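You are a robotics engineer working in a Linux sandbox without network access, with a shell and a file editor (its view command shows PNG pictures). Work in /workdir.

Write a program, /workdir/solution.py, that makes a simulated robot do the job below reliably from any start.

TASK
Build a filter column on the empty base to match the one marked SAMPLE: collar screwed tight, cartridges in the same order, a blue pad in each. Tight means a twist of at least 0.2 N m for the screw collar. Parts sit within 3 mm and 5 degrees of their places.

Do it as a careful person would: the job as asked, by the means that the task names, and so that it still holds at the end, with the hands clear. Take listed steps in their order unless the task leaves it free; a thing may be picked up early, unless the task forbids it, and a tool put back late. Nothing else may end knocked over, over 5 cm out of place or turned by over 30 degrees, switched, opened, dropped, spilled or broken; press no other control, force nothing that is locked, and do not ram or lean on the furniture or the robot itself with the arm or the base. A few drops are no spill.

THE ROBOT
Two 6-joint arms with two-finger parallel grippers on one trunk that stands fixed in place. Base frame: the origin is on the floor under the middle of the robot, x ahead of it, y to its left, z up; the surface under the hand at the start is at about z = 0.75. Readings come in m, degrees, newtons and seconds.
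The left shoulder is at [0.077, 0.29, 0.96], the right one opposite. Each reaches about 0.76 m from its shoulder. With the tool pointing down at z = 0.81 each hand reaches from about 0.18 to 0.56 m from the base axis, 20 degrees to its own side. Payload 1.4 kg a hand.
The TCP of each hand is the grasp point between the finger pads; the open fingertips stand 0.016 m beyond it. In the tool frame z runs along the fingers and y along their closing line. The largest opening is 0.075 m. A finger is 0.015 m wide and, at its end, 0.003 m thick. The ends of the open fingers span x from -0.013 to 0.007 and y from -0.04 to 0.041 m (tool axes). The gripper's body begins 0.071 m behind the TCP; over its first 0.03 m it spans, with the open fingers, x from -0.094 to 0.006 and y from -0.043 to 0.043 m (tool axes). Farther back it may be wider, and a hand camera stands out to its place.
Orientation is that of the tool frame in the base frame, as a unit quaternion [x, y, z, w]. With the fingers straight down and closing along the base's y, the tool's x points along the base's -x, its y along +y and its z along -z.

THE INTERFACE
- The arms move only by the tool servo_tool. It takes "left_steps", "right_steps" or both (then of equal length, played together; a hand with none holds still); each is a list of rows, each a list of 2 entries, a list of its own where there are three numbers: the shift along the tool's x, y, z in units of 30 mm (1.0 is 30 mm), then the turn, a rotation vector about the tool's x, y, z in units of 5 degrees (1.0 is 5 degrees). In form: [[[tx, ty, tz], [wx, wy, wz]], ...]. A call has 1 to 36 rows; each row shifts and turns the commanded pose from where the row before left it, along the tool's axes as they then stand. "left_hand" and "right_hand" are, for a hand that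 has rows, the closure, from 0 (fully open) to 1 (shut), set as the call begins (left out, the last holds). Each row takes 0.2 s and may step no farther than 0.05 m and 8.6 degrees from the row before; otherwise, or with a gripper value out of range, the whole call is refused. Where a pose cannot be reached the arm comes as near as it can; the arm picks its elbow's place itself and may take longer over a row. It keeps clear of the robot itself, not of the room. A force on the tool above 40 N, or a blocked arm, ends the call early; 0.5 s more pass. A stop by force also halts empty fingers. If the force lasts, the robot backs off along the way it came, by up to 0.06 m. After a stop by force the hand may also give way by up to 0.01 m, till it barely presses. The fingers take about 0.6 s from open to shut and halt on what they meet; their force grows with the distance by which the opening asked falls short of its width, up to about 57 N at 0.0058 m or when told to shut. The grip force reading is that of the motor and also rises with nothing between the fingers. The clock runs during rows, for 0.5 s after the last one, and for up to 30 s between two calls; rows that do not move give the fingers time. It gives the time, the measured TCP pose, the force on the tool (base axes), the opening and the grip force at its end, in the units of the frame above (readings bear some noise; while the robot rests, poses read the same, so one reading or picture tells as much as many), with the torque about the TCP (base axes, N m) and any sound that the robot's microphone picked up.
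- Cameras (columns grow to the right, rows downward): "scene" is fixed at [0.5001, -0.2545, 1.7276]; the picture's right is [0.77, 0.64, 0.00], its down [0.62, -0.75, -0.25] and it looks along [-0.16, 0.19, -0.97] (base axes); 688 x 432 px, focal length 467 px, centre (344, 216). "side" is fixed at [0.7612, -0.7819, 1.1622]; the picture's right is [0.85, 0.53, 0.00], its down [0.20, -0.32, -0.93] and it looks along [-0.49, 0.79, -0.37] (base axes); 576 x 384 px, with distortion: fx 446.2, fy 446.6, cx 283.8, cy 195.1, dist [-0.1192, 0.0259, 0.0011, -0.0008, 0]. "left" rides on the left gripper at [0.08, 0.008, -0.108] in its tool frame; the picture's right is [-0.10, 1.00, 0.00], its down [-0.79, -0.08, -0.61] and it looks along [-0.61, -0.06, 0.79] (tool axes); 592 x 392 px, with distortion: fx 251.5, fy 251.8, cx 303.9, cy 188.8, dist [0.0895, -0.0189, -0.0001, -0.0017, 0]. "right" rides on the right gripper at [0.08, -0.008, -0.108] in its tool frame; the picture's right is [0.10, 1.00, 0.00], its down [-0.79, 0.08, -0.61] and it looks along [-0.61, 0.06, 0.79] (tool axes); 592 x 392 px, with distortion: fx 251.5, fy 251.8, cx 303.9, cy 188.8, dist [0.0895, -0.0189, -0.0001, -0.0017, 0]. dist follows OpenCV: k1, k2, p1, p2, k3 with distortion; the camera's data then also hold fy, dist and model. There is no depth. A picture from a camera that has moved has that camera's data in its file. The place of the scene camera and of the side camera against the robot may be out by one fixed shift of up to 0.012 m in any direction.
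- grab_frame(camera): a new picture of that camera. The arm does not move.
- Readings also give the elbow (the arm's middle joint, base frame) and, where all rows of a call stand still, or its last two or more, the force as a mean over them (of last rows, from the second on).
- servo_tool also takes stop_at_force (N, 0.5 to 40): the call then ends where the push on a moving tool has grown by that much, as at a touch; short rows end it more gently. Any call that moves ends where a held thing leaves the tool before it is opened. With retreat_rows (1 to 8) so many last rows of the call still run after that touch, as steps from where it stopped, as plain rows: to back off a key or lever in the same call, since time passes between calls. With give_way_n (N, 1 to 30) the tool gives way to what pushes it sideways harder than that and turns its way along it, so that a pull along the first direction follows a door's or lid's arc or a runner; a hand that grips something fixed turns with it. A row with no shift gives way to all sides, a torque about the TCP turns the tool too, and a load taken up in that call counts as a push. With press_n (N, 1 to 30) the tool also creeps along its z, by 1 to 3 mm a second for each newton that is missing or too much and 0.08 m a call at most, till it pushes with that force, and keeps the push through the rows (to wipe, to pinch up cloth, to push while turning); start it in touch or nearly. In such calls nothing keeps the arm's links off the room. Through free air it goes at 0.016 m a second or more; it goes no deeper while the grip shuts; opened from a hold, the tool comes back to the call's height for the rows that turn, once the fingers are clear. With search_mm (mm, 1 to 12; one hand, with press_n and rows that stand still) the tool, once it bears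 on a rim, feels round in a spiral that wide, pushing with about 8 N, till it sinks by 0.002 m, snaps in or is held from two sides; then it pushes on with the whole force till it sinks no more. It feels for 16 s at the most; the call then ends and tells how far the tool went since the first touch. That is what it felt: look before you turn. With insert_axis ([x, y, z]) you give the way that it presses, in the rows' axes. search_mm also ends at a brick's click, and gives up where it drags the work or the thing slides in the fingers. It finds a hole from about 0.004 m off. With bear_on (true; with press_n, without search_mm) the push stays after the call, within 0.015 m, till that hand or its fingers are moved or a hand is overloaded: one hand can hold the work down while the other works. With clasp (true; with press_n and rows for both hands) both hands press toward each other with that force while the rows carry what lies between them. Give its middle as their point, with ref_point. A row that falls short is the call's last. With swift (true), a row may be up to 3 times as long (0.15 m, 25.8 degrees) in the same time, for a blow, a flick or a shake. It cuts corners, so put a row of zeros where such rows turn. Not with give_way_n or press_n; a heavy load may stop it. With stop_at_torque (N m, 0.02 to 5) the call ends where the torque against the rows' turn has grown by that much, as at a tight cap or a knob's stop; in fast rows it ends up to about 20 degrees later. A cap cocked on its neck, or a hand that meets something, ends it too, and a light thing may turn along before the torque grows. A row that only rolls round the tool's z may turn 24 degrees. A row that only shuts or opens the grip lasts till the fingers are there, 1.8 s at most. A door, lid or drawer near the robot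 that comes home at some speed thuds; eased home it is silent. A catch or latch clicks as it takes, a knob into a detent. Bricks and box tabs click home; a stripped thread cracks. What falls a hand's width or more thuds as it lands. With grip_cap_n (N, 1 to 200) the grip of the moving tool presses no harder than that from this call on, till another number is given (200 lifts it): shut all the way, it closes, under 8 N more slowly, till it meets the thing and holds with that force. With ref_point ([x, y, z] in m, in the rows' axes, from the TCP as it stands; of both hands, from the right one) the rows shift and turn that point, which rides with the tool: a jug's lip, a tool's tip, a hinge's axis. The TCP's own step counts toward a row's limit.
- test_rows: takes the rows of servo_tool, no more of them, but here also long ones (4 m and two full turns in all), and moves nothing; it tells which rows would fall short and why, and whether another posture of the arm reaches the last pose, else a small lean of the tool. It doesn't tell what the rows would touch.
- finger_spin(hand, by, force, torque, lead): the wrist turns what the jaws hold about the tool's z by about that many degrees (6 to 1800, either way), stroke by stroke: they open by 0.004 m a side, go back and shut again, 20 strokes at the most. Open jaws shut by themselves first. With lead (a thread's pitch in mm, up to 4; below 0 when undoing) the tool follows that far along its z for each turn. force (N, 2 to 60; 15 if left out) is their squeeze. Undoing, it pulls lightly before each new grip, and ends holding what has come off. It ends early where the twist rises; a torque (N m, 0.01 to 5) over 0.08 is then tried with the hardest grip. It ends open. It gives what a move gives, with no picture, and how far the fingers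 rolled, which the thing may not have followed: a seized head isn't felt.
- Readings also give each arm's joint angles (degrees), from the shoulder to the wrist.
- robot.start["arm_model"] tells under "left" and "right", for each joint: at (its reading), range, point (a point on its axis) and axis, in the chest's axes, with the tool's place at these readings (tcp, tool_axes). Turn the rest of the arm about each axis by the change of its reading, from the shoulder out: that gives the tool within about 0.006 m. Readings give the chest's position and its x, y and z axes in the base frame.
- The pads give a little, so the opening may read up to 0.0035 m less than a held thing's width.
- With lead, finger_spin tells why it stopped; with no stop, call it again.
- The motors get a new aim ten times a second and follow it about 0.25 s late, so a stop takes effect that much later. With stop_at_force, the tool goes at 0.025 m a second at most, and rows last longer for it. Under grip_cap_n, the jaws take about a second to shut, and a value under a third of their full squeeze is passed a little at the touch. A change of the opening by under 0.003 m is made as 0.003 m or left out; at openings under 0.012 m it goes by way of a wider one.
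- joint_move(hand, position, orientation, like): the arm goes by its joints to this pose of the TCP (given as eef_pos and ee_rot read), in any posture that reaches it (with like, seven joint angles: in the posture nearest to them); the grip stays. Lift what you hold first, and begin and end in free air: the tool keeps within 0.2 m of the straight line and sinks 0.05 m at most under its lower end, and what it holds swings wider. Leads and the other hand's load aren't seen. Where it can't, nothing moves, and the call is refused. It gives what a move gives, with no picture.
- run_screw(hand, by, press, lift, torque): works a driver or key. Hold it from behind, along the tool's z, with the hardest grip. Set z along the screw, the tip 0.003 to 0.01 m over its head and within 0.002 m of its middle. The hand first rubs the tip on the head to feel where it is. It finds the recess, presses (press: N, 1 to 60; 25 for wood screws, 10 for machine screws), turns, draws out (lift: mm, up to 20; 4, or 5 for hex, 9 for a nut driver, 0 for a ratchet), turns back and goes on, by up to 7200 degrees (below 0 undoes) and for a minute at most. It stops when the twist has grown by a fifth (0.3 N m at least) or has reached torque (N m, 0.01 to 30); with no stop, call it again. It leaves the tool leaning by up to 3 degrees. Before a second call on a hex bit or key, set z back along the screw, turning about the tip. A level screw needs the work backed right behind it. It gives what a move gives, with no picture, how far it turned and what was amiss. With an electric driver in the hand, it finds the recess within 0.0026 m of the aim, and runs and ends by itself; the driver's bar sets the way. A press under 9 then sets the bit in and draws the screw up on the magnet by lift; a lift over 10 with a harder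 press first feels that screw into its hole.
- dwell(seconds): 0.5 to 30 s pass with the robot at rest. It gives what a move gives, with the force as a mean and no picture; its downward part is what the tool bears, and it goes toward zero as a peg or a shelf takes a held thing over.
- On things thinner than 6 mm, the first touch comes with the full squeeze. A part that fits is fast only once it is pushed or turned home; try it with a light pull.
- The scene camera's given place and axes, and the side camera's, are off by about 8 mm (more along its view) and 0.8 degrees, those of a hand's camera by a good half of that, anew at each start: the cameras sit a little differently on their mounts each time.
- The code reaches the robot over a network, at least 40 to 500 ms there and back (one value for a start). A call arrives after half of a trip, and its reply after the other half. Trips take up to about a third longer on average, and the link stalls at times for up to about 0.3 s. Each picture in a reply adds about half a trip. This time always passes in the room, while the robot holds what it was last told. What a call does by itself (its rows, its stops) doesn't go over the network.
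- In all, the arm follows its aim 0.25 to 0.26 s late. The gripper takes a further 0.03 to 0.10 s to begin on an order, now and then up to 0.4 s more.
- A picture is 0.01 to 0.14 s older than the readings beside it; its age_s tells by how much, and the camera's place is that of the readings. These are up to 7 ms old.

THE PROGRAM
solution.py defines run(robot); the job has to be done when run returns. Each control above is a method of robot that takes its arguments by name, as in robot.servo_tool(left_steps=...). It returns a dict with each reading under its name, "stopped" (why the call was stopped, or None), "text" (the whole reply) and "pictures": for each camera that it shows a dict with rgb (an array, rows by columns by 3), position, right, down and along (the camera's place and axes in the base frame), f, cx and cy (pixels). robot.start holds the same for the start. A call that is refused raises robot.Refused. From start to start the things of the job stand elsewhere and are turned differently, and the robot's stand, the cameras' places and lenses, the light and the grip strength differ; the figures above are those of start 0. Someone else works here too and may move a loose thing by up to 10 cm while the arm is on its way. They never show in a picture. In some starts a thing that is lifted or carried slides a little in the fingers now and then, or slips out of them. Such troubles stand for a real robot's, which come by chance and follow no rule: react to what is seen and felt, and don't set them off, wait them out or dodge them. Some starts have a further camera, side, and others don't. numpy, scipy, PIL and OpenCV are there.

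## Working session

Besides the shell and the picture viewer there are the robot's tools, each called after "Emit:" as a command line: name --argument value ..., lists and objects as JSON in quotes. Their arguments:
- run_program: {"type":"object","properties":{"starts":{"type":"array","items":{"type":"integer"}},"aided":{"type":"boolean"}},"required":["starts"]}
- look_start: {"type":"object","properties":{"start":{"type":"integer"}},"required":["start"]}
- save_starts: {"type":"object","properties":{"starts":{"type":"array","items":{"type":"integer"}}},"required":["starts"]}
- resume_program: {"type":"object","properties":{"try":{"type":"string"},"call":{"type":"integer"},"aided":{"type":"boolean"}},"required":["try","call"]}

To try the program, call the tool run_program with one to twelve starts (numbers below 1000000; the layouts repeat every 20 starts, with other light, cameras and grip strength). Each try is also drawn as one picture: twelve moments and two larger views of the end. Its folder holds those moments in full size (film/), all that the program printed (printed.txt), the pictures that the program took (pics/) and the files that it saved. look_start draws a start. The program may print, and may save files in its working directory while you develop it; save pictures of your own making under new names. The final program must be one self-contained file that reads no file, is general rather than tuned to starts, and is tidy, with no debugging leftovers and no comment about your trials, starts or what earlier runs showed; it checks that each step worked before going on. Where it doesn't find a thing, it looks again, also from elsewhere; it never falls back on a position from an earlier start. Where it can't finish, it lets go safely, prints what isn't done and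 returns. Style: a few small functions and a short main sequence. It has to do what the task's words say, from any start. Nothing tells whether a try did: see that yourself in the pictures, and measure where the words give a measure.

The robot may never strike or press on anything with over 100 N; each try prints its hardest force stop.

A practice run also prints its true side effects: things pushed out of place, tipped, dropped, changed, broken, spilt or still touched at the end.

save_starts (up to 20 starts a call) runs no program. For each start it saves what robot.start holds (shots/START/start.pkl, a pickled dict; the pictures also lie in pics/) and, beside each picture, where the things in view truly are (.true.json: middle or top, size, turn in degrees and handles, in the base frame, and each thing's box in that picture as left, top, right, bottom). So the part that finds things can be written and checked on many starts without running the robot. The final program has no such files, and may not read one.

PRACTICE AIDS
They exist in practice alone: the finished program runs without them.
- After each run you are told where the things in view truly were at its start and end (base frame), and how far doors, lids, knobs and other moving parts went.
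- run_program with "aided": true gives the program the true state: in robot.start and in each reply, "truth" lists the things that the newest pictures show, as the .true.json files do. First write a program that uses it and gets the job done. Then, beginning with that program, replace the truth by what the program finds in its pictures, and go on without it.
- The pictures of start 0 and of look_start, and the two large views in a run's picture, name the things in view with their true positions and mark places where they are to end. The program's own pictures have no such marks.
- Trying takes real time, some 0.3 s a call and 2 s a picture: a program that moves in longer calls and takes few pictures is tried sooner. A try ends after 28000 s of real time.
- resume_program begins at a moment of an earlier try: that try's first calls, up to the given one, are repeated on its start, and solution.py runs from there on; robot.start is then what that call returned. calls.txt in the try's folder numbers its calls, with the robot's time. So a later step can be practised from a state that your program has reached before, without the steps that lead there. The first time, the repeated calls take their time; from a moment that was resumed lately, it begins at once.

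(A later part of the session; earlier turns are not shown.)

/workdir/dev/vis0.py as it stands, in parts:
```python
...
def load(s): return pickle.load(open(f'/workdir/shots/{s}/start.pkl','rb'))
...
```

```bash
cd /workdir/dev && ls; cat t_plan.py kv.py crops.py; ls ../runs | tail -8; cat ../runs/017_start0/notes.txt | grep -v '   d ' | grep -v '   turn' | cut -c1-200 | head -120
```

```text
act.py
an1.py
an10.py
an2.py
an3.py
an4.py
an5.py
an6.py
an7.py
an8.py
an9.py
cloth0.py
cloth1.py
core.py
crops.py
e1.py
e10.py
e11.py
e12.py
e13.py
e14.py
e15.py
e2.py
e3.py
e4.py
e6.py
e7.py
e8.py
e9.py
find.py
fit.py
harness.py
job.py
joints.py
kv.py
lib0.py
meas.py
mk.sh
mont.py
old
plan.py
plot.py
replay.py
ringmap.py
rp.py
t1.py
t39.py
t_band.py
t_core.py
t_core2.py
t_core3.py
t_crop.py
t_det.py
t_dims.py
t_find.py
t_fit.py
t_grip.py
t_h.py
t_mount.py
t_plan.py
t_pulse.py
t_reach.py
t_rect.py
t_rim.py
t_ring.py
vis0.py
x0.py
from plan import *
import pickle,sys,os,time
os.chdir('/workdir'); sys.path.append('/workdir'); from truth import truth
K={k.name:k for k in (COLLAR,CARTRIDGE,PAD,HOPPER,COVER)}
def world(s):
    class R: start=pickle.load(open(f'/workdir/shots/{s}/start.pkl','rb'))
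    cal=Calibration(); arms=[Arm(R,h,cal) for h in HANDS]; things=[]
    for t in truth(s%20):
        n=t['name']; k=n.split()[-1]
        kind=SAMPLE if 'sample' in n else column_of(0) if k=='base' else K.get(k)
        if kind: things.append(Thing(kind,[*t['centre'][:2],TABLE])); things[-1].colour=n.split()[0]
    return arms,things
if __name__=='__main__':
  for s in range(20):
    arms,things=world(s); col=[t for t in things if t.colour=='column'][0]; out=''; t0=time.time()
    cl=min(clearance(a,np.vstack([a.sweep(np.r_[a.q[0],PARK[1:]]),a.sweep(PARK,np.r_[a.q[0],PARK[1:]])]),hand_shape(.075),things).min() for a in arms)
    steps=[('screw',50,1)]+sum([[(c,60+36*i,2+i),('strainer',102+36*i,2+i)] for i,c in enumerate(('quartz','carbon','porcelain','granite'))],[])+[('filling',204,6),('dust',236,7)]
    for name,z,n in steps:
        c=[(best_carry(arms,t.kind,t.position,col.position+z/1000*UP,things),t) for t in things if t.colour==name]
        (cost,a,h,y),t=min(c,key=lambda e:e[0][0]); things.remove(t); col.kind=column_of(n)
        out+=f' {name[:2]}:{a.name[0]}{np.degrees(np.arctan2(-h[0,2],-h[2,2])):.0f}/{cost:.0f}'
    print(s,'park %.2f'%cl,out,flush=True)
import pickle,sys,numpy as np,cv2
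from act import *
import core,fit,find,plan,act
def _n(*a): pass
for m in (core,fit,find,plan,act): m.note=_n
def views(run):
    out=[]
    for k in pickle.load(open(f'/workdir/runs/{run}/keep.pkl','rb')):
        v=View.__new__(View); v.__dict__=dict(k['view']); v.shown=v.shown.astype(np.float32); k['v']=v; out.append(k)
    return out
def things(run,which=-1):
    l=[x for x in open(f'/workdir/runs/{run}/notes.txt') if ' things ' in x][which].split(' things ')[1]
    out=[]
    for p in l.split('; '):
        w=p.split(); xy=[x for x in w if ',' in x][0]
        out.append((w[0],np.r_[[float(a) for a in xy.split(',')],TABLE],w))
    return out
from kv import *
import sys
run=sys.argv[1]; calls=[int(x) for x in sys.argv[2].split(',')]; K={k['call']:k for k in views(run)}; tiles=[]
x0,x1,y0,y1=map(int,sys.argv[3].split(',')) if len(sys.argv)>3 else (220,380,40,220); z=float(sys.argv[4]) if len(sys.argv)>4 else 2
for c in calls:
    k=K[min(K,key=lambda x:abs(x-c))]; t=cv2.resize(k['v'].rgb[y0:y1,x0:x1],None,fx=z,fy=z,interpolation=cv2.INTER_CUBIC); cv2.putText(t,str(k['call']),(3,14),0,.5,(255,0,0),2); tiles.append(t)
n=max(1,int(1400//tiles[0].shape[1])); n=min(n,len(tiles))
while len(tiles)%n: tiles.append(tiles[0]*0)
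cv2.imwrite('/tmp/a.png',np.vstack([np.hstack(tiles[i:i+n]) for i in range(0,len(tiles),n)])[...,::-1])
015_start39
017_start0
018_start0
018_start25
018_start47
019_start0
020_start0
021_start0
[5]  track True [inf inf inf] [0.48 0.24 0.75] 0 1.7309021273510194
[5]  track False [inf inf inf] [ 0.55 -0.09  0.75] 0 1.2052932796822828
[17]  track True [inf inf inf] [0.49 0.26 0.75] 0 1.722636985464629
[17]  track False [inf inf inf] [ 0.55 -0.08  0.75] 0 1.2670801865422636
[17]    band [ 0.39 -0.25  0.75] [ 0.66  0.02 -0.  ] white
[17]    band [ 0.51 -0.21  0.75] [ 0.37 -0.23  0.14] yellow
[17]    band [ 0.51 -0.21  0.75] [ 0.26 -0.22  0.12] yellow
[17]    band [ 0.39 -0.25  0.75] [ 0.66 -0.01  0.  ] white
[17]  track False [ 0.55 -0.08  0.75] [ 0.55 -0.08  0.75] 1.1136697753585076 1.4533073001281547
[17]    band [ 0.42 -0.15  0.75] [ 0.24  0.02 -0.  ] black
[17]    band [ 0.39 -0.25  0.75] [0.55 0.01 0.  ] white
[17]    band [ 0.51 -0.21  0.75] [ 0.27 -0.27  0.15] yellow
[24]  track True [inf inf inf] [0.48 0.26 0.75] 0 1.649173036345377
[24]  track False [inf inf inf] [ 0.55 -0.08  0.75] 0 1.2956770628882215
[24]    band [ 0.39 -0.25  0.75] [ 0.68  0.02 -0.  ] white
[24]    band [ 0.51 -0.2   0.75] [ 0.37 -0.23  0.14] yellow
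[24]    band [ 0.39 -0.25  0.75] [ 0.64 -0.01  0.01] white
[24]    band [ 0.51 -0.2   0.75] [ 0.29 -0.26  0.14] yellow
[24]    band [ 0.41 -0.15  0.75] [ 0.27  0.02 -0.  ] black
[24]    band [ 0.39 -0.25  0.75] [ 0.61  0.01 -0.  ] white
[24]    band [ 0.51 -0.2   0.75] [ 0.31 -0.29  0.15] yellow
[24] things colu  0.484,0.261 s0.0 dinf; colu  0.550,-0.078 s0.0 dinf; pad  0.396,0.130 s2.9 d0.35; pad  0.427,-0.072 s2.6 d0.26; pad  0.402,0.018 s2.4 d0.35; pad  0.365,0.254 s2.6 d0.28; cove  0.451,
[26] sample [array([0.44, 0.13, 0.18], dtype=float32), array([0.39, 0.03, 0.  ], dtype=float32), array([ 0.44, -0.28,  0.17], dtype=float32), array([ 0.65, -0.02,  0.01], dtype=float32)] 1.14998799027
[26] fetch collar None [ 0.33 -0.11  0.75] right cost 0.4 yaw 50 pitch 20.0 False
[29]    band [ 0.39 -0.25  0.75] [ 0.59  0.01 -0.  ] white
[29]    band [ 0.41 -0.15  0.75] [ 0.25  0.02 -0.  ] black
[29]    band [ 0.25 -0.04  0.75] [ 0.4  -0.12  0.  ] white
[29]  confirm collar None None True [np.float64(2.38), np.float64(1.29)] [0.47 0.6  0.  ]
[31]  over 2.09 [ 0.25 -0.16  0.  ] [-2.17 -2.59 -0.13]
[38]  at [-1.46  0.35 -1.28] [-0.57  0.71  0.07]
[40]  gripped 1.66 [-1.17  0.63  0.  ] 44.8
[42]   hold collar 56.8 [ 3.1   1.16 17.57] steady 1.66 [-0.12  0.05 -0.08] slid 1.66 [-0.06  0.05 -0.31] -0.2
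[44]   look True 340 [42.96 19.87 -8.38]
[44]   hold collar 56.8 [ 2.97  1.21 17.49] steady 1.44 [-0.02 -0.24 -0.01] slid 1.49 [ 0.58 -0.1  -1.19] 0.0
[44]   top column 1.51 [-0.85 -0.19  0.  ] free 1.52 [-0.08 -0.25  0.52]
[46]   hold collar 56.8 [ 2.96  0.97 17.48] steady 1.78 [0.16 0.13 0.1 ] slid 1.79 [0.06 0.13 0.13] -0.2
[46]   top column 1.44 [ 0.04 -0.09  0.  ] free 1.44 [-0.02 -0.01  0.04]
[47]  insert (0, 0) [-10.37  -3.67   1.31] [2.39 0.61] [-13.8, -5.7, 3.2]
[49]   hold collar 56.8 [ 3.12  1.1  17.58] steady 1.70 [0.19 0.07 0.12] slid 1.70 [0.19 0.09 0.14] -0.0
[49]   top column 1.45 [0.02 0.06 0.  ] free 1.45 [-0.03 -0.08  0.2 ]
[65]  insert (0, 0) [ 0.66 -0.7   1.45] [-0.07  0.89] [-12.1, -5.4, 1.7]
[67]   hold collar 56.8 [ 3.31  1.18 17.71] steady 1.78 [0.06 0.18 0.04] slid 1.78 [ 0.17  0.2  -0.25] -0.1
[67]   top column 1.41 [-0.05 -0.01  0.  ] free 1.42 [ 0.03  0.04 -0.11]
[74]  insert (0.0015, 0) [0.04 2.79 0.62] [ 0.18 -0.43] [-9.7, -3.7, 2.7]
[76]   hold collar 56.8 [ 3.37  1.36 17.75] steady 1.73 [0.03 0.04 0.02] slid 1.73 [-0.09  0.05  0.18] -0.1
[76]   top column 1.46 [ 0.08 -0.    0.  ] free 1.46 [-0.02 -0.02  0.15]
[78]  insert (-0.0015, 0) [-2.12  0.37  1.26] [0.77 0.02] [-10.4, -4.5, 0.1]
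[80]   hold collar 56.8 [ 3.4   1.4  17.77] steady 1.73 [0.04 0.13 0.03] slid 1.73 [-0.04  0.13  0.08] -0.1
[80]   top column 1.46 [0.   0.01 0.  ] free 1.46 [-0.04 -0.08  0.17]
[85]  insert (0, 0.0015) [0.31 0.61 1.29] [-0.21 -0.03] [1.8, 0.0, 3.8]
[87]   hold collar 56.8 [ 3.44  1.53 17.79] steady 1.67 [0.06 0.04 0.04] slid 1.67 [ 0.13  0.05 -0.18] -0.1
[87]   top column 1.41 [-0.06 -0.04  0.  ] free 1.41 [-0.01 -0.08  0.15]
[99]  insert (0, -0.0015) [ 2.35 -0.33  0.89] [-0.6   0.22] [3.3, 0.9, 4.1]
[101]   hold collar 56.8 [ 3.5   1.58 17.84] steady 1.73 [0.01 0.04 0.01] slid 1.73 [ 0.18  0.05 -0.15] 0.2
[101]   top column 1.42 [-0.02  0.02  0.  ] free 1.42 [ 0.01  0.05 -0.07]
[113]  insert (0.003, 0) [-0.96 -1.74 -4.59] [0.77 0.91] [-14.6, -6.1, 4.1]
[125]   stroke 1.91 [-0.28 -0.48 50.41]
[144]   stroke 1.96 [ 0.11 -0.07 49.9 ]
[161]   stroke 1.93 [ 0.39 -0.22 49.2 ]
[176]   stroke 1.96 [ 0.3  -0.11 48.56]
[191]   stroke 1.92 [ 0.09 -0.14 48.11]
[206]   stroke 1.89 [ 0.33  0.02 47.45]
[220]   stroke 1.97 [-0.07 -0.11 46.95]
[234]  sits collar 2.46 2.38 [ 0.56  0.63 -0.17] [-1.47 -0.06]
[234] fetch cartridge green [ 0.36 -0.35  0.75] right cost 0.5 yaw -10 pitch 25.0 False
[236]    band [ 0.36 -0.35  0.75] [0.3  0.04 0.27] green
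[236]    band [ 0.39 -0.25  0.75] [0.64 0.02 0.  ] white
[236]    band [ 0.51 -0.2   0.75] [ 0.26 -0.32  0.17] yellow
[236]  confirm cartridge None green True [np.float64(1.59)] [-0.92 -0.09  0.  ]
[236] fetch cartridge green [ 0.36 -0.35  0.75] right cost 0.5 yaw -10 pitch 25.0 False
[238]    band [ 0.36 -0.35  0.75] [0.28 0.04 0.23] green
[238]    band [ 0.51 -0.2   0.75] [ 0.26 -0.31  0.17] yellow
[238]  confirm cartridge green green True [np.float64(1.65)] [-0.03 -0.02  0.  ]
[240]  over 1.74 [-0.01 -0.16  0.  ] [-7.56 -1.6  -3.25]
[248]  at [-1.14 -2.7   0.55] [ 1.76 -1.08 -0.32]
[250]  gripped 1.69 [-0.07 -2.92  0.  ] 35.8
[252]   hold cartridge 40.7 [12.81  0.34 31.14] steady 1.36 [-0.1   0.84 -0.06] slid 1.30 [-0.07  0.82  0.66] 0.6
[254]   hold cartridge 40.7 [12.71  1.18 31.08] steady 1.37 [0.17 0.09 0.1 ] slid 1.36 [-0.39  0.03  0.88] 1.0
[254]   top collar 2.37 [-0.1   0.36  0.  ] free 2.42 [-0.67 -0.31  1.03]
[256]   hold cartridge 40.7 [12.89  1.27 31.18] steady 1.46 [0.06 0.24 0.03] slid 1.50 [-0.44  0.29  0.55] -0.7
[256]   top collar 2.05 [ 0.03 -0.2   0.  ] free 2.07 [ 0.47  0.2  -0.68]
[258]  insert (0, 0) [-0.84 -0.2  -4.05] [-0.26 -0.31] [1.9, 1.0, 3.3]
[260]   hold cartridge 40.7 [12.94  1.51 31.22] steady 1.58 [0.25 0.06 0.15] slid 1.59 [ 0.38  0.05 -0.03] 0.1
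[260]   top collar 2.21 [0.05 0.12 0.  ] free 2.22 [ 0.23  0.05 -0.26]
[263]  insert (0, 0) [-5.51 -0.61  0.42] [0.75 0.22] [5.6, 2.5, 6.2]
[265]   hold cartridge 40.7 [13.19  1.57 31.37] steady 1.51 [0.01 0.05 0.01] slid 1.52 [ 0.12  0.05 -0.06] 0.2
[265]   top collar 2.14 [-0.16 -0.03  0.  ] free 2.16 [ 0.55  0.2  -0.78]
[267]  insert (0.0015, 0) [-5.18 -0.27  0.24] [0.63 0.19] [5.3, 1.3, 8.4]
[269]   hold cartridge 40.7 [13.21  1.63 31.38] steady 1.59 [0.07 0.01 0.04] slid 1.59 [0.09 0.02 0.09] 0.1
[269]   top collar 2.21 [0.09 0.   0.  ] free 2.22 [ 0.32  0.13 -0.38]
[270]  insert (-0.0015, 0) [-4.33 -1.16  0.7 ] [0.56 0.11] [7.1, 3.3, 8.4]
[272]   hold cartridge 40.7 [13.28  1.64 31.42] steady 1.59 [-0.01  0.01 -0.01] slid 1.60 [0.02 0.01 0.11] 0.2
[272]   top collar 2.21 [0.19 0.1  0.  ] free 2.22 [-0.19 -0.07  0.23]
[274]  insert (0, 0.0015) [-4.25 -1.6   0.38] [0.5  0.06] [5.4, 2.8, 7.8]
[276]   hold cartridge 40.7 [13.27  1.65 31.42] steady 1.57 [0.06 0.05 0.04] slid 1.58 [0.01 0.02 0.25] 0.1
[276]   top collar 2.19 [ 0.09 -0.02  0.  ] free 2.19 [-0.06 -0.04  0.12]
[285]  insert (0, -0.0015) [-1.26 -0.69 -7.34] [-0.04 -0.22] [3.8, 1.1, 10.3]
[289]  sits cartridge 1.53 1.51 [-0.32  0.19  0.39] [ 0.23 -0.  ]
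[289] fetch pad None [0.4  0.02 0.75] right cost 0.5 yaw 40 pitch 25.0 False
[291]   look True 38 [1.55 0.33 0.37]
[291]    band [ 0.42 -0.15  0.75] [ 0.15  0.   -0.  ] black
[291]  confirm pad None None True [np.float64(2.38)] [0.23 0.53 0.  ]
[293]  over 2.23 [-0.06 -0.12  0.  ] [-6.56 -1.15 -6.19]
[299]  at [-2.13 -2.32 -0.82] [-0.31 -0.66  0.11]
[301]  gripped 0.00 [0. 0. 0.] 3.1
[303]   hold pad 29.7 [ 2.07 -0.72 19.62] steady 1.82 [-0.9   2.61 -0.55] slid 2.11 [-1.15  2.6   0.74] 2.3
[305]   hold pad 29.7 [ 1.16  1.89 19.06] steady 1.41 [0.46 0.42 0.29] slid 1.94 [-1.17  0.22  2.8 ] 2.2
[305]   top cartridge 1.75 [0.09 0.49 0.  ] free 1.75 [-0.27 -0.16  0.41]
[307]   hold pad 29.7 [-0.    2.11 21.86] steady 1.84 [ 0.04 -0.43  0.03] slid 1.84 [ 0.37 -0.35 -0.43] 0.2
[307]   top cartridge 1.30 [ 0.09 -0.21  0.  ] free 1.30 [ 0.33  0.2  -0.4 ]
[311]  insert (0, 0) [-1.52 -5.35 -1.61] [0.8  0.87] [7.9, 4.5, 6.6]
[315]  sits pad 1.55 1.47 [ 1.55  0.65 -1.2 ] [ 0.87 -0.1 ]
[315] fetch cartridge black [ 0.42 -0.15  0.75] right cost 0.5 yaw 20 pitch 25.0 False
[317]    band [ 0.39 -0.25  0.75] [ 0.64 -0.01  0.01] white
[317]    band [ 0.51 -0.2   0.75] [ 0.42 -0.29  0.16] yellow
[317]    band [ 0.42 -0.15  0.75] [ 0.2   0.02 -0.01] black
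[317]  confirm cartridge black black True [np.float64(1.11)] [-1.54  0.8   0.  ]
[319]  over 1.14 [-0.06 -0.04  0.  ] [-4.91 -1.07 -2.28]
[326]  at [-2.88 -1.43 -0.91] [ 0.46 -0.21  0.25]
[328]  gripped 1.18 [-0.37  1.39  0.  ] 38.5
```

```bash
cd /workdir/dev && cat ../runs/017_start0/notes.txt | grep -v '   d ' | grep -v '   turn' | grep -v band | cut -c1-170 | sed -n '100,175p'; cat ../runs/017_start0/notes.txt | grep -E '^\[(30[5-9]|31[0-5]|25[6-9]|26[0-3])\]' | cut -c1-120
```

```text
[338]  insert (0, 0) [-0.02 -1.46 -7.59] [ 0.39 -0.21] [7.7, 3.5, 9.4]
[342]  sits cartridge 1.25 1.19 [-0.34 -0.73  0.63] [-0.21  0.12]
[342] fetch pad None [ 0.43 -0.07  0.75] right cost 0.7 yaw 30 pitch 30.0 False
[344]  confirm pad None None True [np.float64(2.33)] [ 0.55 -0.57  0.  ]
[346]  over 2.28 [-0.55 -0.26  0.  ] [-4.44 -1.14 -1.01]
[353]  at [-0.33 -0.08 -0.68] [-0.08 -0.36 -0.11]
[355]  gripped 0.00 [0. 0. 0.] 4.0
[357]   hold pad 29.2 [ 5.14 -0.04 18.35] steady 1.76 [-1.35  2.11 -0.8 ] slid 2.13 [-2.82  2.08  2.8 ] 1.4
[359]   hold pad 29.2 [ 3.79  2.06 17.55] steady 1.57 [ 0.06 -0.13  0.04] slid 2.06 [-1.44 -0.09  3.71] 1.3
[359]   top cartridge 1.03 [-0.01 -0.49  0.  ] free 1.04 [-0.28 -0.16  0.35]
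[361]   hold pad 29.2 [ 2.35  1.98 21.26] steady 1.89 [ 0.3  -0.08  0.18] slid 1.89 [ 0.17 -0.08  0.34] 0.1
[361]   top cartridge 1.09 [0.38 0.13 0.  ] free 1.09 [-0.32 -0.12  0.25]
[371]  insert (0, 0) [-2.48 -2.11 -1.26] [0.38 0.41] [0.0, 0.3, 7.0]
[375]  sits pad 1.89 1.75 [ 1.71  0.25 -1.62] [1.01 0.66]
[375] fetch cartridge yellow [ 0.51 -0.2   0.75] right cost 0.7 yaw 10 pitch 30.0 False
[377]  confirm cartridge yellow yellow True [np.float64(1.39)] [-2.15  1.61  0.  ]
[379]  over 1.74 [ 0.12 -0.29  0.  ] [-4.11 -3.38 -3.59]
[387]  at [-0.42  0.37  0.56] [ 0.78 -0.31  0.28]
[389]  gripped 1.79 [-0.52  1.9   0.  ] 37.8
[391]   hold cartridge 40.9 [14.38  1.48 27.59] steady 1.45 [-0.84  0.44 -0.52] slid 1.64 [-0.87  0.35  1.28] 1.8
[393]   hold cartridge 40.9 [13.54  1.92 27.06] steady 1.33 [-0.03 -0.08 -0.02] slid 1.45 [-0.79 -0.03  0.25] -3.8
[393]   top cartridge 1.12 [ 0.72 -0.08  0.  ] free 1.13 [-0.17 -0.06  0.19]
[395]   hold cartridge 40.9 [13.51  1.84 27.04] steady 1.37 [ 0.96 -0.17  0.61] slid 1.54 [ 0.68 -0.15  1.18] 2.0
[395]   top cartridge 1.15 [-0.02 -0.02  0.  ] free 1.16 [ 0.96  0.28 -1.16]
[398]  insert (0, 0) [-4.36 -2.2   0.14] [0.95 0.41] [3.8, 1.4, 9.0]
[400]   hold cartridge 40.9 [14.47  1.67 27.66] steady 1.37 [-0.06  0.09 -0.04] slid 1.48 [-0.07  0.17  0.4 ] 2.2
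[400]   top cartridge 1.12 [0.32 0.03 0.  ] free 1.16 [-1.04 -0.34  1.21]
[402]  insert (0, 0) [-4.95 -0.66 -0.08] [0.79 0.4 ] [1.4, 1.6, 6.6]
[404]   hold cartridge 40.9 [14.41  1.76 27.62] steady 1.38 [ 0.14 -0.5   0.09] slid 1.53 [-0.87 -0.33  1.39] 2.1
[404]   top cartridge 1.13 [-0.27  0.1   0.  ] free 1.16 [-0.86 -0.39  1.15]
[408]  insert (0.0015, 0) [-1.25  0.18 -7.23] [0.62 0.19] [0.3, 0.6, 5.1]
[412]  sits cartridge 1.78 1.76 [0.51 0.08 0.15] [-0.16 -0.33]
[412] fetch pad None [0.4  0.13 0.75] right cost 0.8 yaw 30 pitch 30.0 False
[414]  confirm pad None None True [np.float64(2.28)] [-0.77 -0.76  0.  ]
[416]  over 1.15 [-0.19  0.11  0.  ] [ -4.25  -2.87 -12.32]
[424]  at [-1.18 -2.24 -0.93] [ 0.29 -1.31 -0.31]
[426]  gripped 0.00 [0. 0. 0.] 3.6
[428]   hold pad 29.7 [ 5.   -0.42 19.35] steady 1.54 [-0.63  2.13 -0.37] slid 1.85 [-1.03  2.47  1.48] 1.9
[430]   hold pad 29.7 [ 4.37  1.71 18.97] steady 1.75 [ 0.03 -0.02  0.02] slid 2.11 [-1.08  0.28  2.8 ] 1.3
[430]   top cartridge 1.58 [ 0.05 -0.1   0.  ] free 1.58 [0. 0. 0.]
[432]   hold pad 29.7 [ 4.4   1.69 18.99] steady 1.95 [0.06 0.2  0.04] slid 2.19 [-1.36  0.36  3.19] 0.8
[432]   top cartridge 1.59 [ 0.19 -0.    0.  ] free 1.61 [-0.61 -0.29  0.56]
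[436]  insert (0, 0) [-0.75 -0.5  -1.98] [ 0.07 -0.15] [9.1, 4.5, 3.1]
[440]  sits pad 1.16 0.62 [-0.53  0.28  7.67] [2.44 1.31]
[440] fetch cartridge white [ 0.39 -0.25  0.75] right cost 1.0 yaw 10 pitch 35.0 False
[442]  confirm cartridge white yellow True [np.float64(0.66)] [ 18.8  -11.37   0.  ]
[442] fetch cartridge white [ 0.68 -0.25  0.75] right cost 1.3 yaw 0 pitch 40.0 False
[444]  confirm cartridge None None True [np.float64(0.52)] [-13.02   1.22   0.  ]
[444] fetch cartridge white [ 0.44 -0.35  0.75] right cost 3.0 yaw -70 pitch 35.0 False
[446]  confirm cartridge None None True [np.float64(0.36)] [-0.18 -9.82  0.  ]
[467] fetch cartridge white [ 0.39 -0.25  0.75] right cost 1.8 yaw -50 pitch 35.0 False
[471]  confirm cartridge white white True [np.float64(1.11)] [ 1.14 -0.23  0.  ]
[473]  over 0.91 [-0.05 -0.09  0.  ] [-5.73 -0.27 -1.99]
[482]  at [-2.43 -0.36 -0.85] [-0.39 -1.48 -0.42]
[484]  gripped 0.99 [ 0.21 -0.86  0.  ] 37.9
[486]   hold cartridge 41.2 [15.31  1.24 27.86] steady 1.08 [-0.29  0.38 -0.18] slid 1.23 [ 0.12  0.3  -1.5 ] -1.0
[488]   hold cartridge 41.2 [15.02  1.63 27.68] steady 1.24 [0.1  0.01 0.06] slid 1.41 [ 0.84 -0.09 -1.34] -0.3
[488]   top cartridge 0.57 [0.99 0.56 0.  ] free 0.63 [ 1.45  1.24 -2.56]
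[490]   hold cartridge 40.9 [15.12  1.63 27.74] steady 1.26 [-0.23 -0.16 -0.15] slid 1.49 [ 0.83 -0.22 -1.66] -0.2
[490]   top cartridge 0.59 [0.02 0.58 0.  ] free 0.60 [-0.7  -0.11  0.56]
[492]  insert (0, 0) [-10.42  -4.08 -12.55] [2.84 1.59] [1.2, -0.3, 3.6]
[496]  sits cartridge 0.31 0.39 [-2.19 -0.49 -4.17] [-1.38 -0.81]
[496] fetch pad None [0.36 0.25 0.75] right cost 1.4 yaw 40 pitch 40.0 False
[498]  confirm pad None None True [np.float64(2.3)] [-0.39  0.64  0.  ]
[500]  over 2.18 [0.01 0.23 0.  ] [ -5.93  -6.94 -11.21]
[506]  at [-0.23 -0.58 -0.85] [ 0.16 -0.92 -0.45]
[508]  gripped 0.00 [0. 0. 0.] 3.4
[510]   hold pad 29.9 [ 7.85  0.28 17.39] steady 1.66 [-0.57  1.26 -0.33] slid 1.93 [-1.24  1.45  0.89] 1.5
[512]   hold pad 29.9 [ 7.28  1.54 17.06] steady 1.84 [-0.32  0.19 -0.19] slid 1.88 [-1.13  0.19  1.05] -0.7
[512]   top cartridge 0.28 [-5.62 -1.38  0.  ] free 0.35 [-3.2  -1.8   2.99]
[516]   hold pad 29.9 [ 6.96  1.73 16.88] steady 1.86 [-0.05  0.05 -0.03] slid 1.87 [-0.41  0.06  0.55] -0.4
[516]   top cartridge 0.38 [-10.01  -5.57   0.  ] free 0.39 [-0.53 -0.28  0.46]
[520]   hold pad 29.9 [ 6.92  1.78 16.85] steady 1.81 [-0.07 -0.05 -0.04] slid 1.82 [-0.36 -0.02  0.47] -0.4
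[520]   top cartridge 0.36 [-9.95 -5.61  0.  ] free 0.40 [-2.48 -1.41  0.48]
[524]   hold pad 29.9 [ 6.85  1.73 16.81] steady 1.76 [ 0.02 -0.01  0.01] slid 1.78 [-0.55 -0.    0.99] -0.5
[524]   top cartridge 0.37 [-9.5  -4.55  0.  ] free 0.38 [-0.76 -0.39  0.6 ]
[256]   hold cartridge 40.7 [12.89  1.27 31.18] steady 1.46 [0.06 0.24 0.03] slid 1.50 [-0.44  0.29  0.55] -0.7
[256]   top collar 2.05 [ 0.03 -0.2   0.  ] free 2.07 [ 0.47  0.2  -0.68]
[257]    d -0.6 1.9 0.0 2.06 1
[258]    d -4.0 0.4 -4.2 2.42 1
[258]  insert (0, 0) [-0.84 -0.2  -4.05] [-0.26 -0.31] [1.9, 1.0, 3.3]
[260]   hold cartridge 40.7 [12.94  1.51 31.22] steady 1.58 [0.25 0.06 0.15] slid 1.59 [ 0.38  0.05 -0.03] 0.1
[260]   top collar 2.21 [0.05 0.12 0.  ] free 2.22 [ 0.23  0.05 -0.26]
[260]    d 1.0 4.3 0.0 1.72 0
[261]    d 0.7 5.8 -1.0 2.06 0
[262]    d 0.4 5.8 -1.7 2.39 0
[263]    d 0.4 5.7 -1.7 2.66 0
[263]  insert (0, 0) [-5.51 -0.61  0.42] [0.75 0.22] [5.6, 2.5, 6.2]
[305]   hold pad 29.7 [ 1.16  1.89 19.06] steady 1.41 [0.46 0.42 0.29] slid 1.94 [-1.17  0.22  2.8 ] 2.2
[305]   top cartridge 1.75 [0.09 0.49 0.  ] free 1.75 [-0.27 -0.16  0.41]
[307]   hold pad 29.7 [-0.    2.11 21.86] steady 1.84 [ 0.04 -0.43  0.03] slid 1.84 [ 0.37 -0.35 -0.43] 0.2
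[307]   top cartridge 1.30 [ 0.09 -0.21  0.  ] free 1.30 [ 0.33  0.2  -0.4 ]
[307]    d 0.6 5.6 0.0 -1.41 0
[308]    d -0.2 4.5 -0.9 0.75 0
[309]    d -0.7 4.9 -1.9 0.96 0
[310]    d -1.0 4.8 -2.3 1.13 0
[311]    d -1.6 5.3 -3.3 1.35 0
[311]  insert (0, 0) [-1.52 -5.35 -1.61] [0.8  0.87] [7.9, 4.5, 6.6]
[315]  sits pad 1.55 1.47 [ 1.55  0.65 -1.2 ] [ 0.87 -0.1 ]
[315] fetch cartridge black [ 0.42 -0.15  0.75] right cost 0.5 yaw 20 pitch 25.0 False
```

```bash
cd /workdir/dev && cat e15.py | head -60; python3 - <<'E'
import pickle
L=pickle.load(open('/workdir/runs/017_start0/log.pkl','rb'))
for i in list(range(308,316))+list(range(432,442)):
    n,k,r=L[i]
    print(i,n,{a:(len(b) if 'steps' in a else b) for a,b in k.items()},r.get('t'),r.get('right_finger_gap'),r.get('right_finger_force'),r.get('right_eef_pos'),r.get('stopped'))
print(L[300][2]['text'][:900])
E
```

```text
def centre(a,tag):
    c=np.radians([35,0,105,45,90,0]); a.follow(a.sweep(c)); pat=np.radians([2,-4,5,-4,3,3]); l=[]
    for s in (1,-1,1):
        a.send(np.linspace(a.aim,c+s*pat,7)[1:]); l.append(np.degrees(a.aim-a.reading))
    note(tag,(l[1]+l[2])/2,a.reply['t'])
def experiment(robot):
    a=Arm(robot,'right',Calibration()); l=Arm(robot,'left',a.calibration); l.follow(l.sweep(np.radians([-50,-10,125,45,90,0]))); centre(a,'first')
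    at=lambda y,z:pose(tool_axes(y,25),[.52,-.1,z]); pt=np.zeros(3)
    a.follow(a.sweep(a.joints_for(at(60,.93))[0]))
    for k in range(4):
        for y in (50,40,30,20,10): a.press(a.joints_for(np.array([at(v,.93) for v in np.linspace(y+10,y,4)[1:]]),a.q)[0],pt,0)
        a.follow(a.joints_for(np.array([at(v,.93) for v in np.linspace(10,60,12)]),a.q)[0])
    centre(a,'free strokes')
    for k in range(4): a.grip(0,50); a.grip(.075)
    centre(a,'grips')
    at=lambda y,z:pose(tool_axes(y,30),[.475,.01,z])
    a.follow(a.sweep(a.joints_for(at(40,.86))[0]),0.02); a.follow(a.line(at(40,.77)))
    for k in range(4): a.press([a.q]*4,pt,18); a.press([a.q]*4,pt,18); note(a.reply['right_contact_force']); a.press([a.q]*4,pt,0)
    a.follow(a.line(at(40,.86))); centre(a,'presses')
308 servo_tool {'right_steps': 2} 459.3 0.0297 3.5 [0.5335, -0.0979, 0.8662] None
309 servo_tool {'right_steps': 2} 460.3 0.0297 3.5 [0.5338, -0.0982, 0.8656] None
310 servo_tool {'right_steps': 2} 461.3 0.0299 4.0 [0.5341, -0.0984, 0.8652] None
311 servo_tool {'right_steps': 2} 462.3 0.0299 4.2 [0.5345, -0.0989, 0.8646] None
312 servo_tool {'right_steps': 2} 463.3 0.0299 3.9 [0.5347, -0.0992, 0.8648] None
313 servo_tool {'right_steps': 3, 'grip_cap_n': 60, 'right_hand': 0.19999999999999996} 464.7 0.0598 0.1 [0.5321, -0.1003, 0.8606] None
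314 servo_tool {'right_steps': 10} 467.4 0.0598 0.0 [0.5302, -0.1014, 0.8936] None
315 grab_frame {'camera': 'right'} None None None None None
432 grab_frame {'camera': 'right'} None None None None None
433 servo_tool {'right_steps': 2} 634.5 0.0297 3.3 [0.5419, -0.0925, 0.942] None
434 servo_tool {'right_steps': 2} 635.5 0.0297 3.6 [0.5412, -0.0927, 0.9407] None
435 servo_tool {'right_steps': 2} 636.5 0.0297 3.4 [0.5414, -0.0927, 0.938] None
436 servo_tool {'right_steps': 2} 637.5 0.0297 3.3 [0.5408, -0.0927, 0.9338] None
437 servo_tool {'right_steps': 2} 638.6 0.0297 3.3 [0.5405, -0.0928, 0.9325] None
438 servo_tool {'right_steps': 3, 'grip_cap_n': 60, 'right_hand': 0.19999999999999996} 644.5 0.0311 0.1 [0.5406, -0.0927, 0.9325] None
439 servo_tool {'right_steps': 10} 647.1 0.0313 0.0 [0.5378, -0.0938, 0.9699] None
440 grab_frame {'camera': 'right'} None None None None None
441 servo_tool {'right_steps': 16, 'right_hand': 0.0} 652.3 0.0313 0.0 [0.3568, -0.2504, 0.8775] None
t: 448.6
left_eef_pos: [0.2289, 0.4998, 0.9258]
left_ee_rot: [-0.405, 0.898, 0.075, 0.155]
left_contact_force: [-0.5, -1.3, -0.1]
left_mean force: [-0.25, -0.25, 0.07]
left_torque: [-0.04, -0.01, 0.0]
left_finger_gap: 0.075
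left_finger_force: 0.1
left_joint angles: [-49.5, -9.7, 0.0, 125.7, 44.3, 90.3, -1.0]
left_elbow: [0.0438, 0.2812, 1.2201]
right_eef_pos: [0.3936, 0.0038, 0.763]
right_ee_rot: [-0.321, 0.928, 0.067, 0.177]
right_contact_force: [0.0, 1.2, 4.3]
right_mean force: [0.21, 0.33, 4.21]
right_torque: [0.06, 0.14, -0.01]
right_finger_gap: 0.0297
right_finger_force: 3.1
right_joint angles: [42.3, 43.1, 0.0, 97.3, 17.8, 90.9, 3.9]
right_elbow: [0.208, -0.1649, 1.1529]
right joints allow a turn about the tool's z of: [110.0, -120.0]
chest position: [0.0, -0.0, 0.9599]
chest axes: [[1.0, 0.0, 0.0001], [0.0, 1.0, 0.0], [-0.0001, 0.0, 1.0]]
```

```bash
cd /workdir/dev && python3 - <<'E'
import pickle,numpy as np
L=pickle.load(open('/workdir/runs/017_start0/log.pkl','rb'))
t=0;rows=0;gap=0;out=[]
for i,(n,k,r) in enumerate(L[1:],1):
    if r.get('t') is None: continue
    m=max([len(b) for a,b in k.items() if 'steps' in a] or [0])
    out.append((i,m,r['t']-t-0.2*m-0.5)); t=r['t']
o=np.array(out); print('calls',len(o),'row time',o[:,1].sum()*.2,'extra',o[:,2].sum(),'median extra',np.median(o[:,2]))
print([(int(a),round(c,1)) for a,b,c in o if c>2.5])
for i in (26,44,113,234,289,315,342,375): print(i,[r['t'] for n,k,r in L[:i+1] if r.get('t') is not None][-1],end='; ')
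E
tail -1 ../runs/017_start0/notes.txt; cat e14.py | head -30; cat ../runs/020_start0/notes.txt | cut -c1-200 | head -20
```

```text
calls 413 row time 477.20000000000005 extra 176.09999999999994 median extra 0.10000000000004539
[(18, np.float64(6.7)), (25, np.float64(9.0)), (438, np.float64(4.8)), (461, np.float64(5.1)), (468, np.float64(3.0))]
26 85.4; 44 118.7; 113 193.1; 234 360.2; 289 429.8; 315 467.4; 342 504.8; 375 550.2; [526] cpu 95
def centre(a,tag):
    c=np.radians([15,0,115,45,90,0]); a.follow(a.sweep(c)); pat=np.radians([2,-4,5,-4,3,3]); l=[]
    for s in (1,-1,1):
        a.send(np.linspace(a.aim,c+s*pat,7)[1:]); l.append(np.degrees(a.aim-a.reading))
    note(tag,(l[1]+l[2])/2,a.reply['t'])
def experiment(robot):
    a=Arm(robot,'right',Calibration()); centre(a,'first')
    r=robot.test_rows(right_steps=[STILL]); note(r)
    for e in (36,32,28,24,20,15):
        q=np.radians([15,45,e,70,90,0]); p=a.aims_for(a.sweep(q)); note(e,robot.test_rows(right_steps=a.rows(p))['text'][:300]); a.send(p); note(np.degrees(a.aim-a.reading),a.reply['text'][:60].split('\n')[0]); centre(a,e)
    T=a.forward(a.aim)[0]; r=robot.joint_move(hand='right',position=T[:3,3].tolist(),orientation=Rotation.from_matrix(T[:3,:3]).as_quat().tolist()); a.take(r); note(r['t'],np.degrees(a.aim-a.reading),r['text'][:200]); centre(a,'synced')
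[5] first [-0.04 -0.01 -0.36  0.14  0.04 -0.15] 12.8
[12]                     ~~~~~~~^^^^^^^^^^^^^^^^^^^^^^^^^^^^^^^^^^^^^^^^^^^^^^^^^^^^^^^^^^^^^^^^^^^^^^^^^^^^^^^^^^^^
  File "solution.py", line 516, in press
    self.insist(aims + strain)
    ~~~~~~~~~~~^^^^^^^^^^^^^^^
  File "solution.py", line 416, in insist
    stopped = self.send(aims, opening, **options)
  File "solution.py", line 408, in send
    self.take(self.robot.servo_tool(**{self.name + "_steps": self.rows(part)}, **options))
              ~~~~~~~~~~~~~~~~~~~~~^^^^^^^^^^^^^^^^^^^^^^^^^^^^^^^^^^^^^^^^^^^^^^^^^^^^^^
  File "solution.py", line 546, in call
    else: r=getattr(s.robot,name)(**kw)
            ~~~~~~~~~~~~~~~~~~~~~^^^^^^
           ~~~~~~~~~~~~^^
Refused: row 2 steps farther than a row can; nothing moved
```

```bash
cd /workdir/dev && grep -E '   turn|stroke' ../runs/017_start0/notes.txt | cut -c1-100 | tail -34; grep -E '^\[(3[2-8]|24[1-8]|29[4-9]|34[7-9]|35[0-3]|36[1-9]|37[01])\]' ../runs/017_start0/notes.txt | grep '   d' | cut -c1-60 | paste - - -
```

```text
[171]    turn 0 0.12 0.00 [-0.57  2.56 46.01] [-8.3, -4.5, 3.9]
[172]    turn -10 0.08 -0.02 [-0.04  1.98 45.94] [-12.3, -6.0, 2.9]
[176]   stroke 1.96 [ 0.3  -0.11 48.56]
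[181]    turn 50 0.13 -0.01 [-3.45  1.9  44.71] [11.2, 5.0, 4.6]
[182]    turn 40 0.15 0.03 [-2.92  2.15 44.73] [11.0, 4.7, 4.9]
[183]    turn 30 0.09 -0.02 [-2.27  1.42 44.71] [11.3, 4.5, 5.2]
[184]    turn 20 0.12 0.00 [-2.62  2.01 44.33] [12.2, 5.1, 4.2]
[185]    turn 10 0.09 -0.03 [-1.23  1.46 43.96] [-12.3, -6.0, 1.8]
[186]    turn 0 0.17 0.05 [-0.88  1.34 43.67] [-12.9, -5.2, 4.3]
[187]    turn -10 0.11 0.01 [-0.34  1.12 43.45] [-8.6, -4.7, 4.4]
[191]   stroke 1.92 [ 0.09 -0.14 48.11]
[196]    turn 50 0.15 0.01 [-5.74 -2.09 43.11] [5.3, 2.4, 17.5]
[197]    turn 40 0.10 -0.02 [-5.72 -1.27 42.87] [5.3, 1.1, 17.4]
[198]    turn 30 0.15 0.05 [-5.99 -0.49 42.68] [5.8, 2.2, 18.2]
[199]    turn 20 0.12 0.00 [-6.59  0.26 42.45] [3.7, 1.9, 16.6]
[200]    turn 10 0.12 0.00 [-5.66  0.24 42.2 ] [-3.2, -1.2, 17.9]
[201]    turn 0 0.10 -0.02 [-4.31 -0.32 42.15] [-7.9, -3.6, 18.6]
[202]    turn -10 0.08 -0.02 [-4.14  0.17 41.81] [-6.7, -2.8, 19.6]
[206]   stroke 1.89 [ 0.33  0.02 47.45]
[210]    turn 50 0.16 0.02 [-5.49 -2.46 41.31] [4.9, 1.3, 18.4]
[211]    turn 40 0.13 0.01 [-5.74 -1.79 41.33] [4.2, 2.1, 17.5]
[212]    turn 30 0.10 -0.01 [-5.68 -1.29 41.24] [6.0, 2.0, 17.7]
[213]    turn 20 0.07 -0.05 [-6.5  -0.26 41.22] [6.0, 2.1, 17.6]
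[214]    turn 10 0.11 -0.01 [-5.98  0.59 40.84] [-6.4, -2.8, 17.4]
[215]    turn 0 0.12 0.00 [-5.28  0.58 40.72] [-6.7, -3.2, 19.2]
[216]    turn -10 0.06 -0.04 [-5.42  2.25 40.52] [-7.6, -2.9, 18.3]
[220]   stroke 1.97 [-0.07 -0.11 46.95]
[224]    turn 50 0.13 -0.01 [-5.44 -2.42 42.74] [4.9, 1.4, 17.8]
[225]    turn 40 0.14 0.02 [-5.81 -1.36 42.64] [6.2, 1.3, 18.2]
[226]    turn 30 0.11 0.00 [-6.14 -0.3  42.67] [6.0, 1.7, 17.8]
[227]    turn 20 0.22 0.10 [-6.79  0.51 42.24] [6.5, 2.6, 17.5]
[228]    turn 10 0.35 0.23 [-6.15  1.07 41.97] [-6.4, -2.9, 17.7]
[229]    turn 0 0.43 0.31 [-5.41  1.29 41.66] [-6.5, -4.3, 18.9]
[230]    turn -10 0.67 0.57 [-5.18  1.9  39.19] [-7.0, -4.5, 19.1]
[33]    d 11.6 0.6 0.0 1.03 1	[34]    d 8.3 0.3 0.0 1.14 1	[35]    d 3.9 0.4 0.0 1.06 1
[36]    d 2.0 0.3 0.1 1.14 1	[37]    d 1.4 1.1 0.0 1.31 1	[38]    d -1.3 1.2 0.0 1.09 1
[244]    d 7.2 0.4 0.0 0.86 3	[246]    d 5.2 0.4 0.0 1.13 4	[247]    d 0.9 0.9 -0.4 0.87 4
[248]    d 0.6 1.8 -0.8 1.18 4	[296]    d 8.3 0.9 0.0 1.27 2	[297]    d 4.9 0.9 0.0 1.54 2
[298]    d 1.6 2.1 -2.0 1.69 2	[299]    d -0.8 2.7 -3.3 1.74 2	[348]    d 10.5 0.7 0.0 1.06 1
[349]    d 7.2 1.0 0.0 1.19 1	[351]    d 4.1 0.9 0.0 1.15 2	[352]    d 1.5 0.7 -1.2 1.29 2
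[353]    d -0.7 0.1 -1.0 1.18 2	[361]    d 0.1 6.3 0.0 -1.12 0	[362]    d -0.4 5.4 -1.0 0.79 0
[363]    d -0.7 5.1 -0.8 0.91 0	[364]    d -0.5 5.1 -1.0 1.11 0	[365]    d -0.5 5.2 -1.3 1.3 0
[366]    d -0.9 4.3 -1.6 1.47 0	[367]    d -0.9 4.4 -1.9 1.66 0	[368]    d -0.9 4.4 -1.9 1.82 0
[369]    d -1.1 3.7 -2.7 2.06 0	[370]    d -1.2 3.2 -4.1 2.38 0	[371]    d -1.3 3.1 -3.5 2.46 0
```

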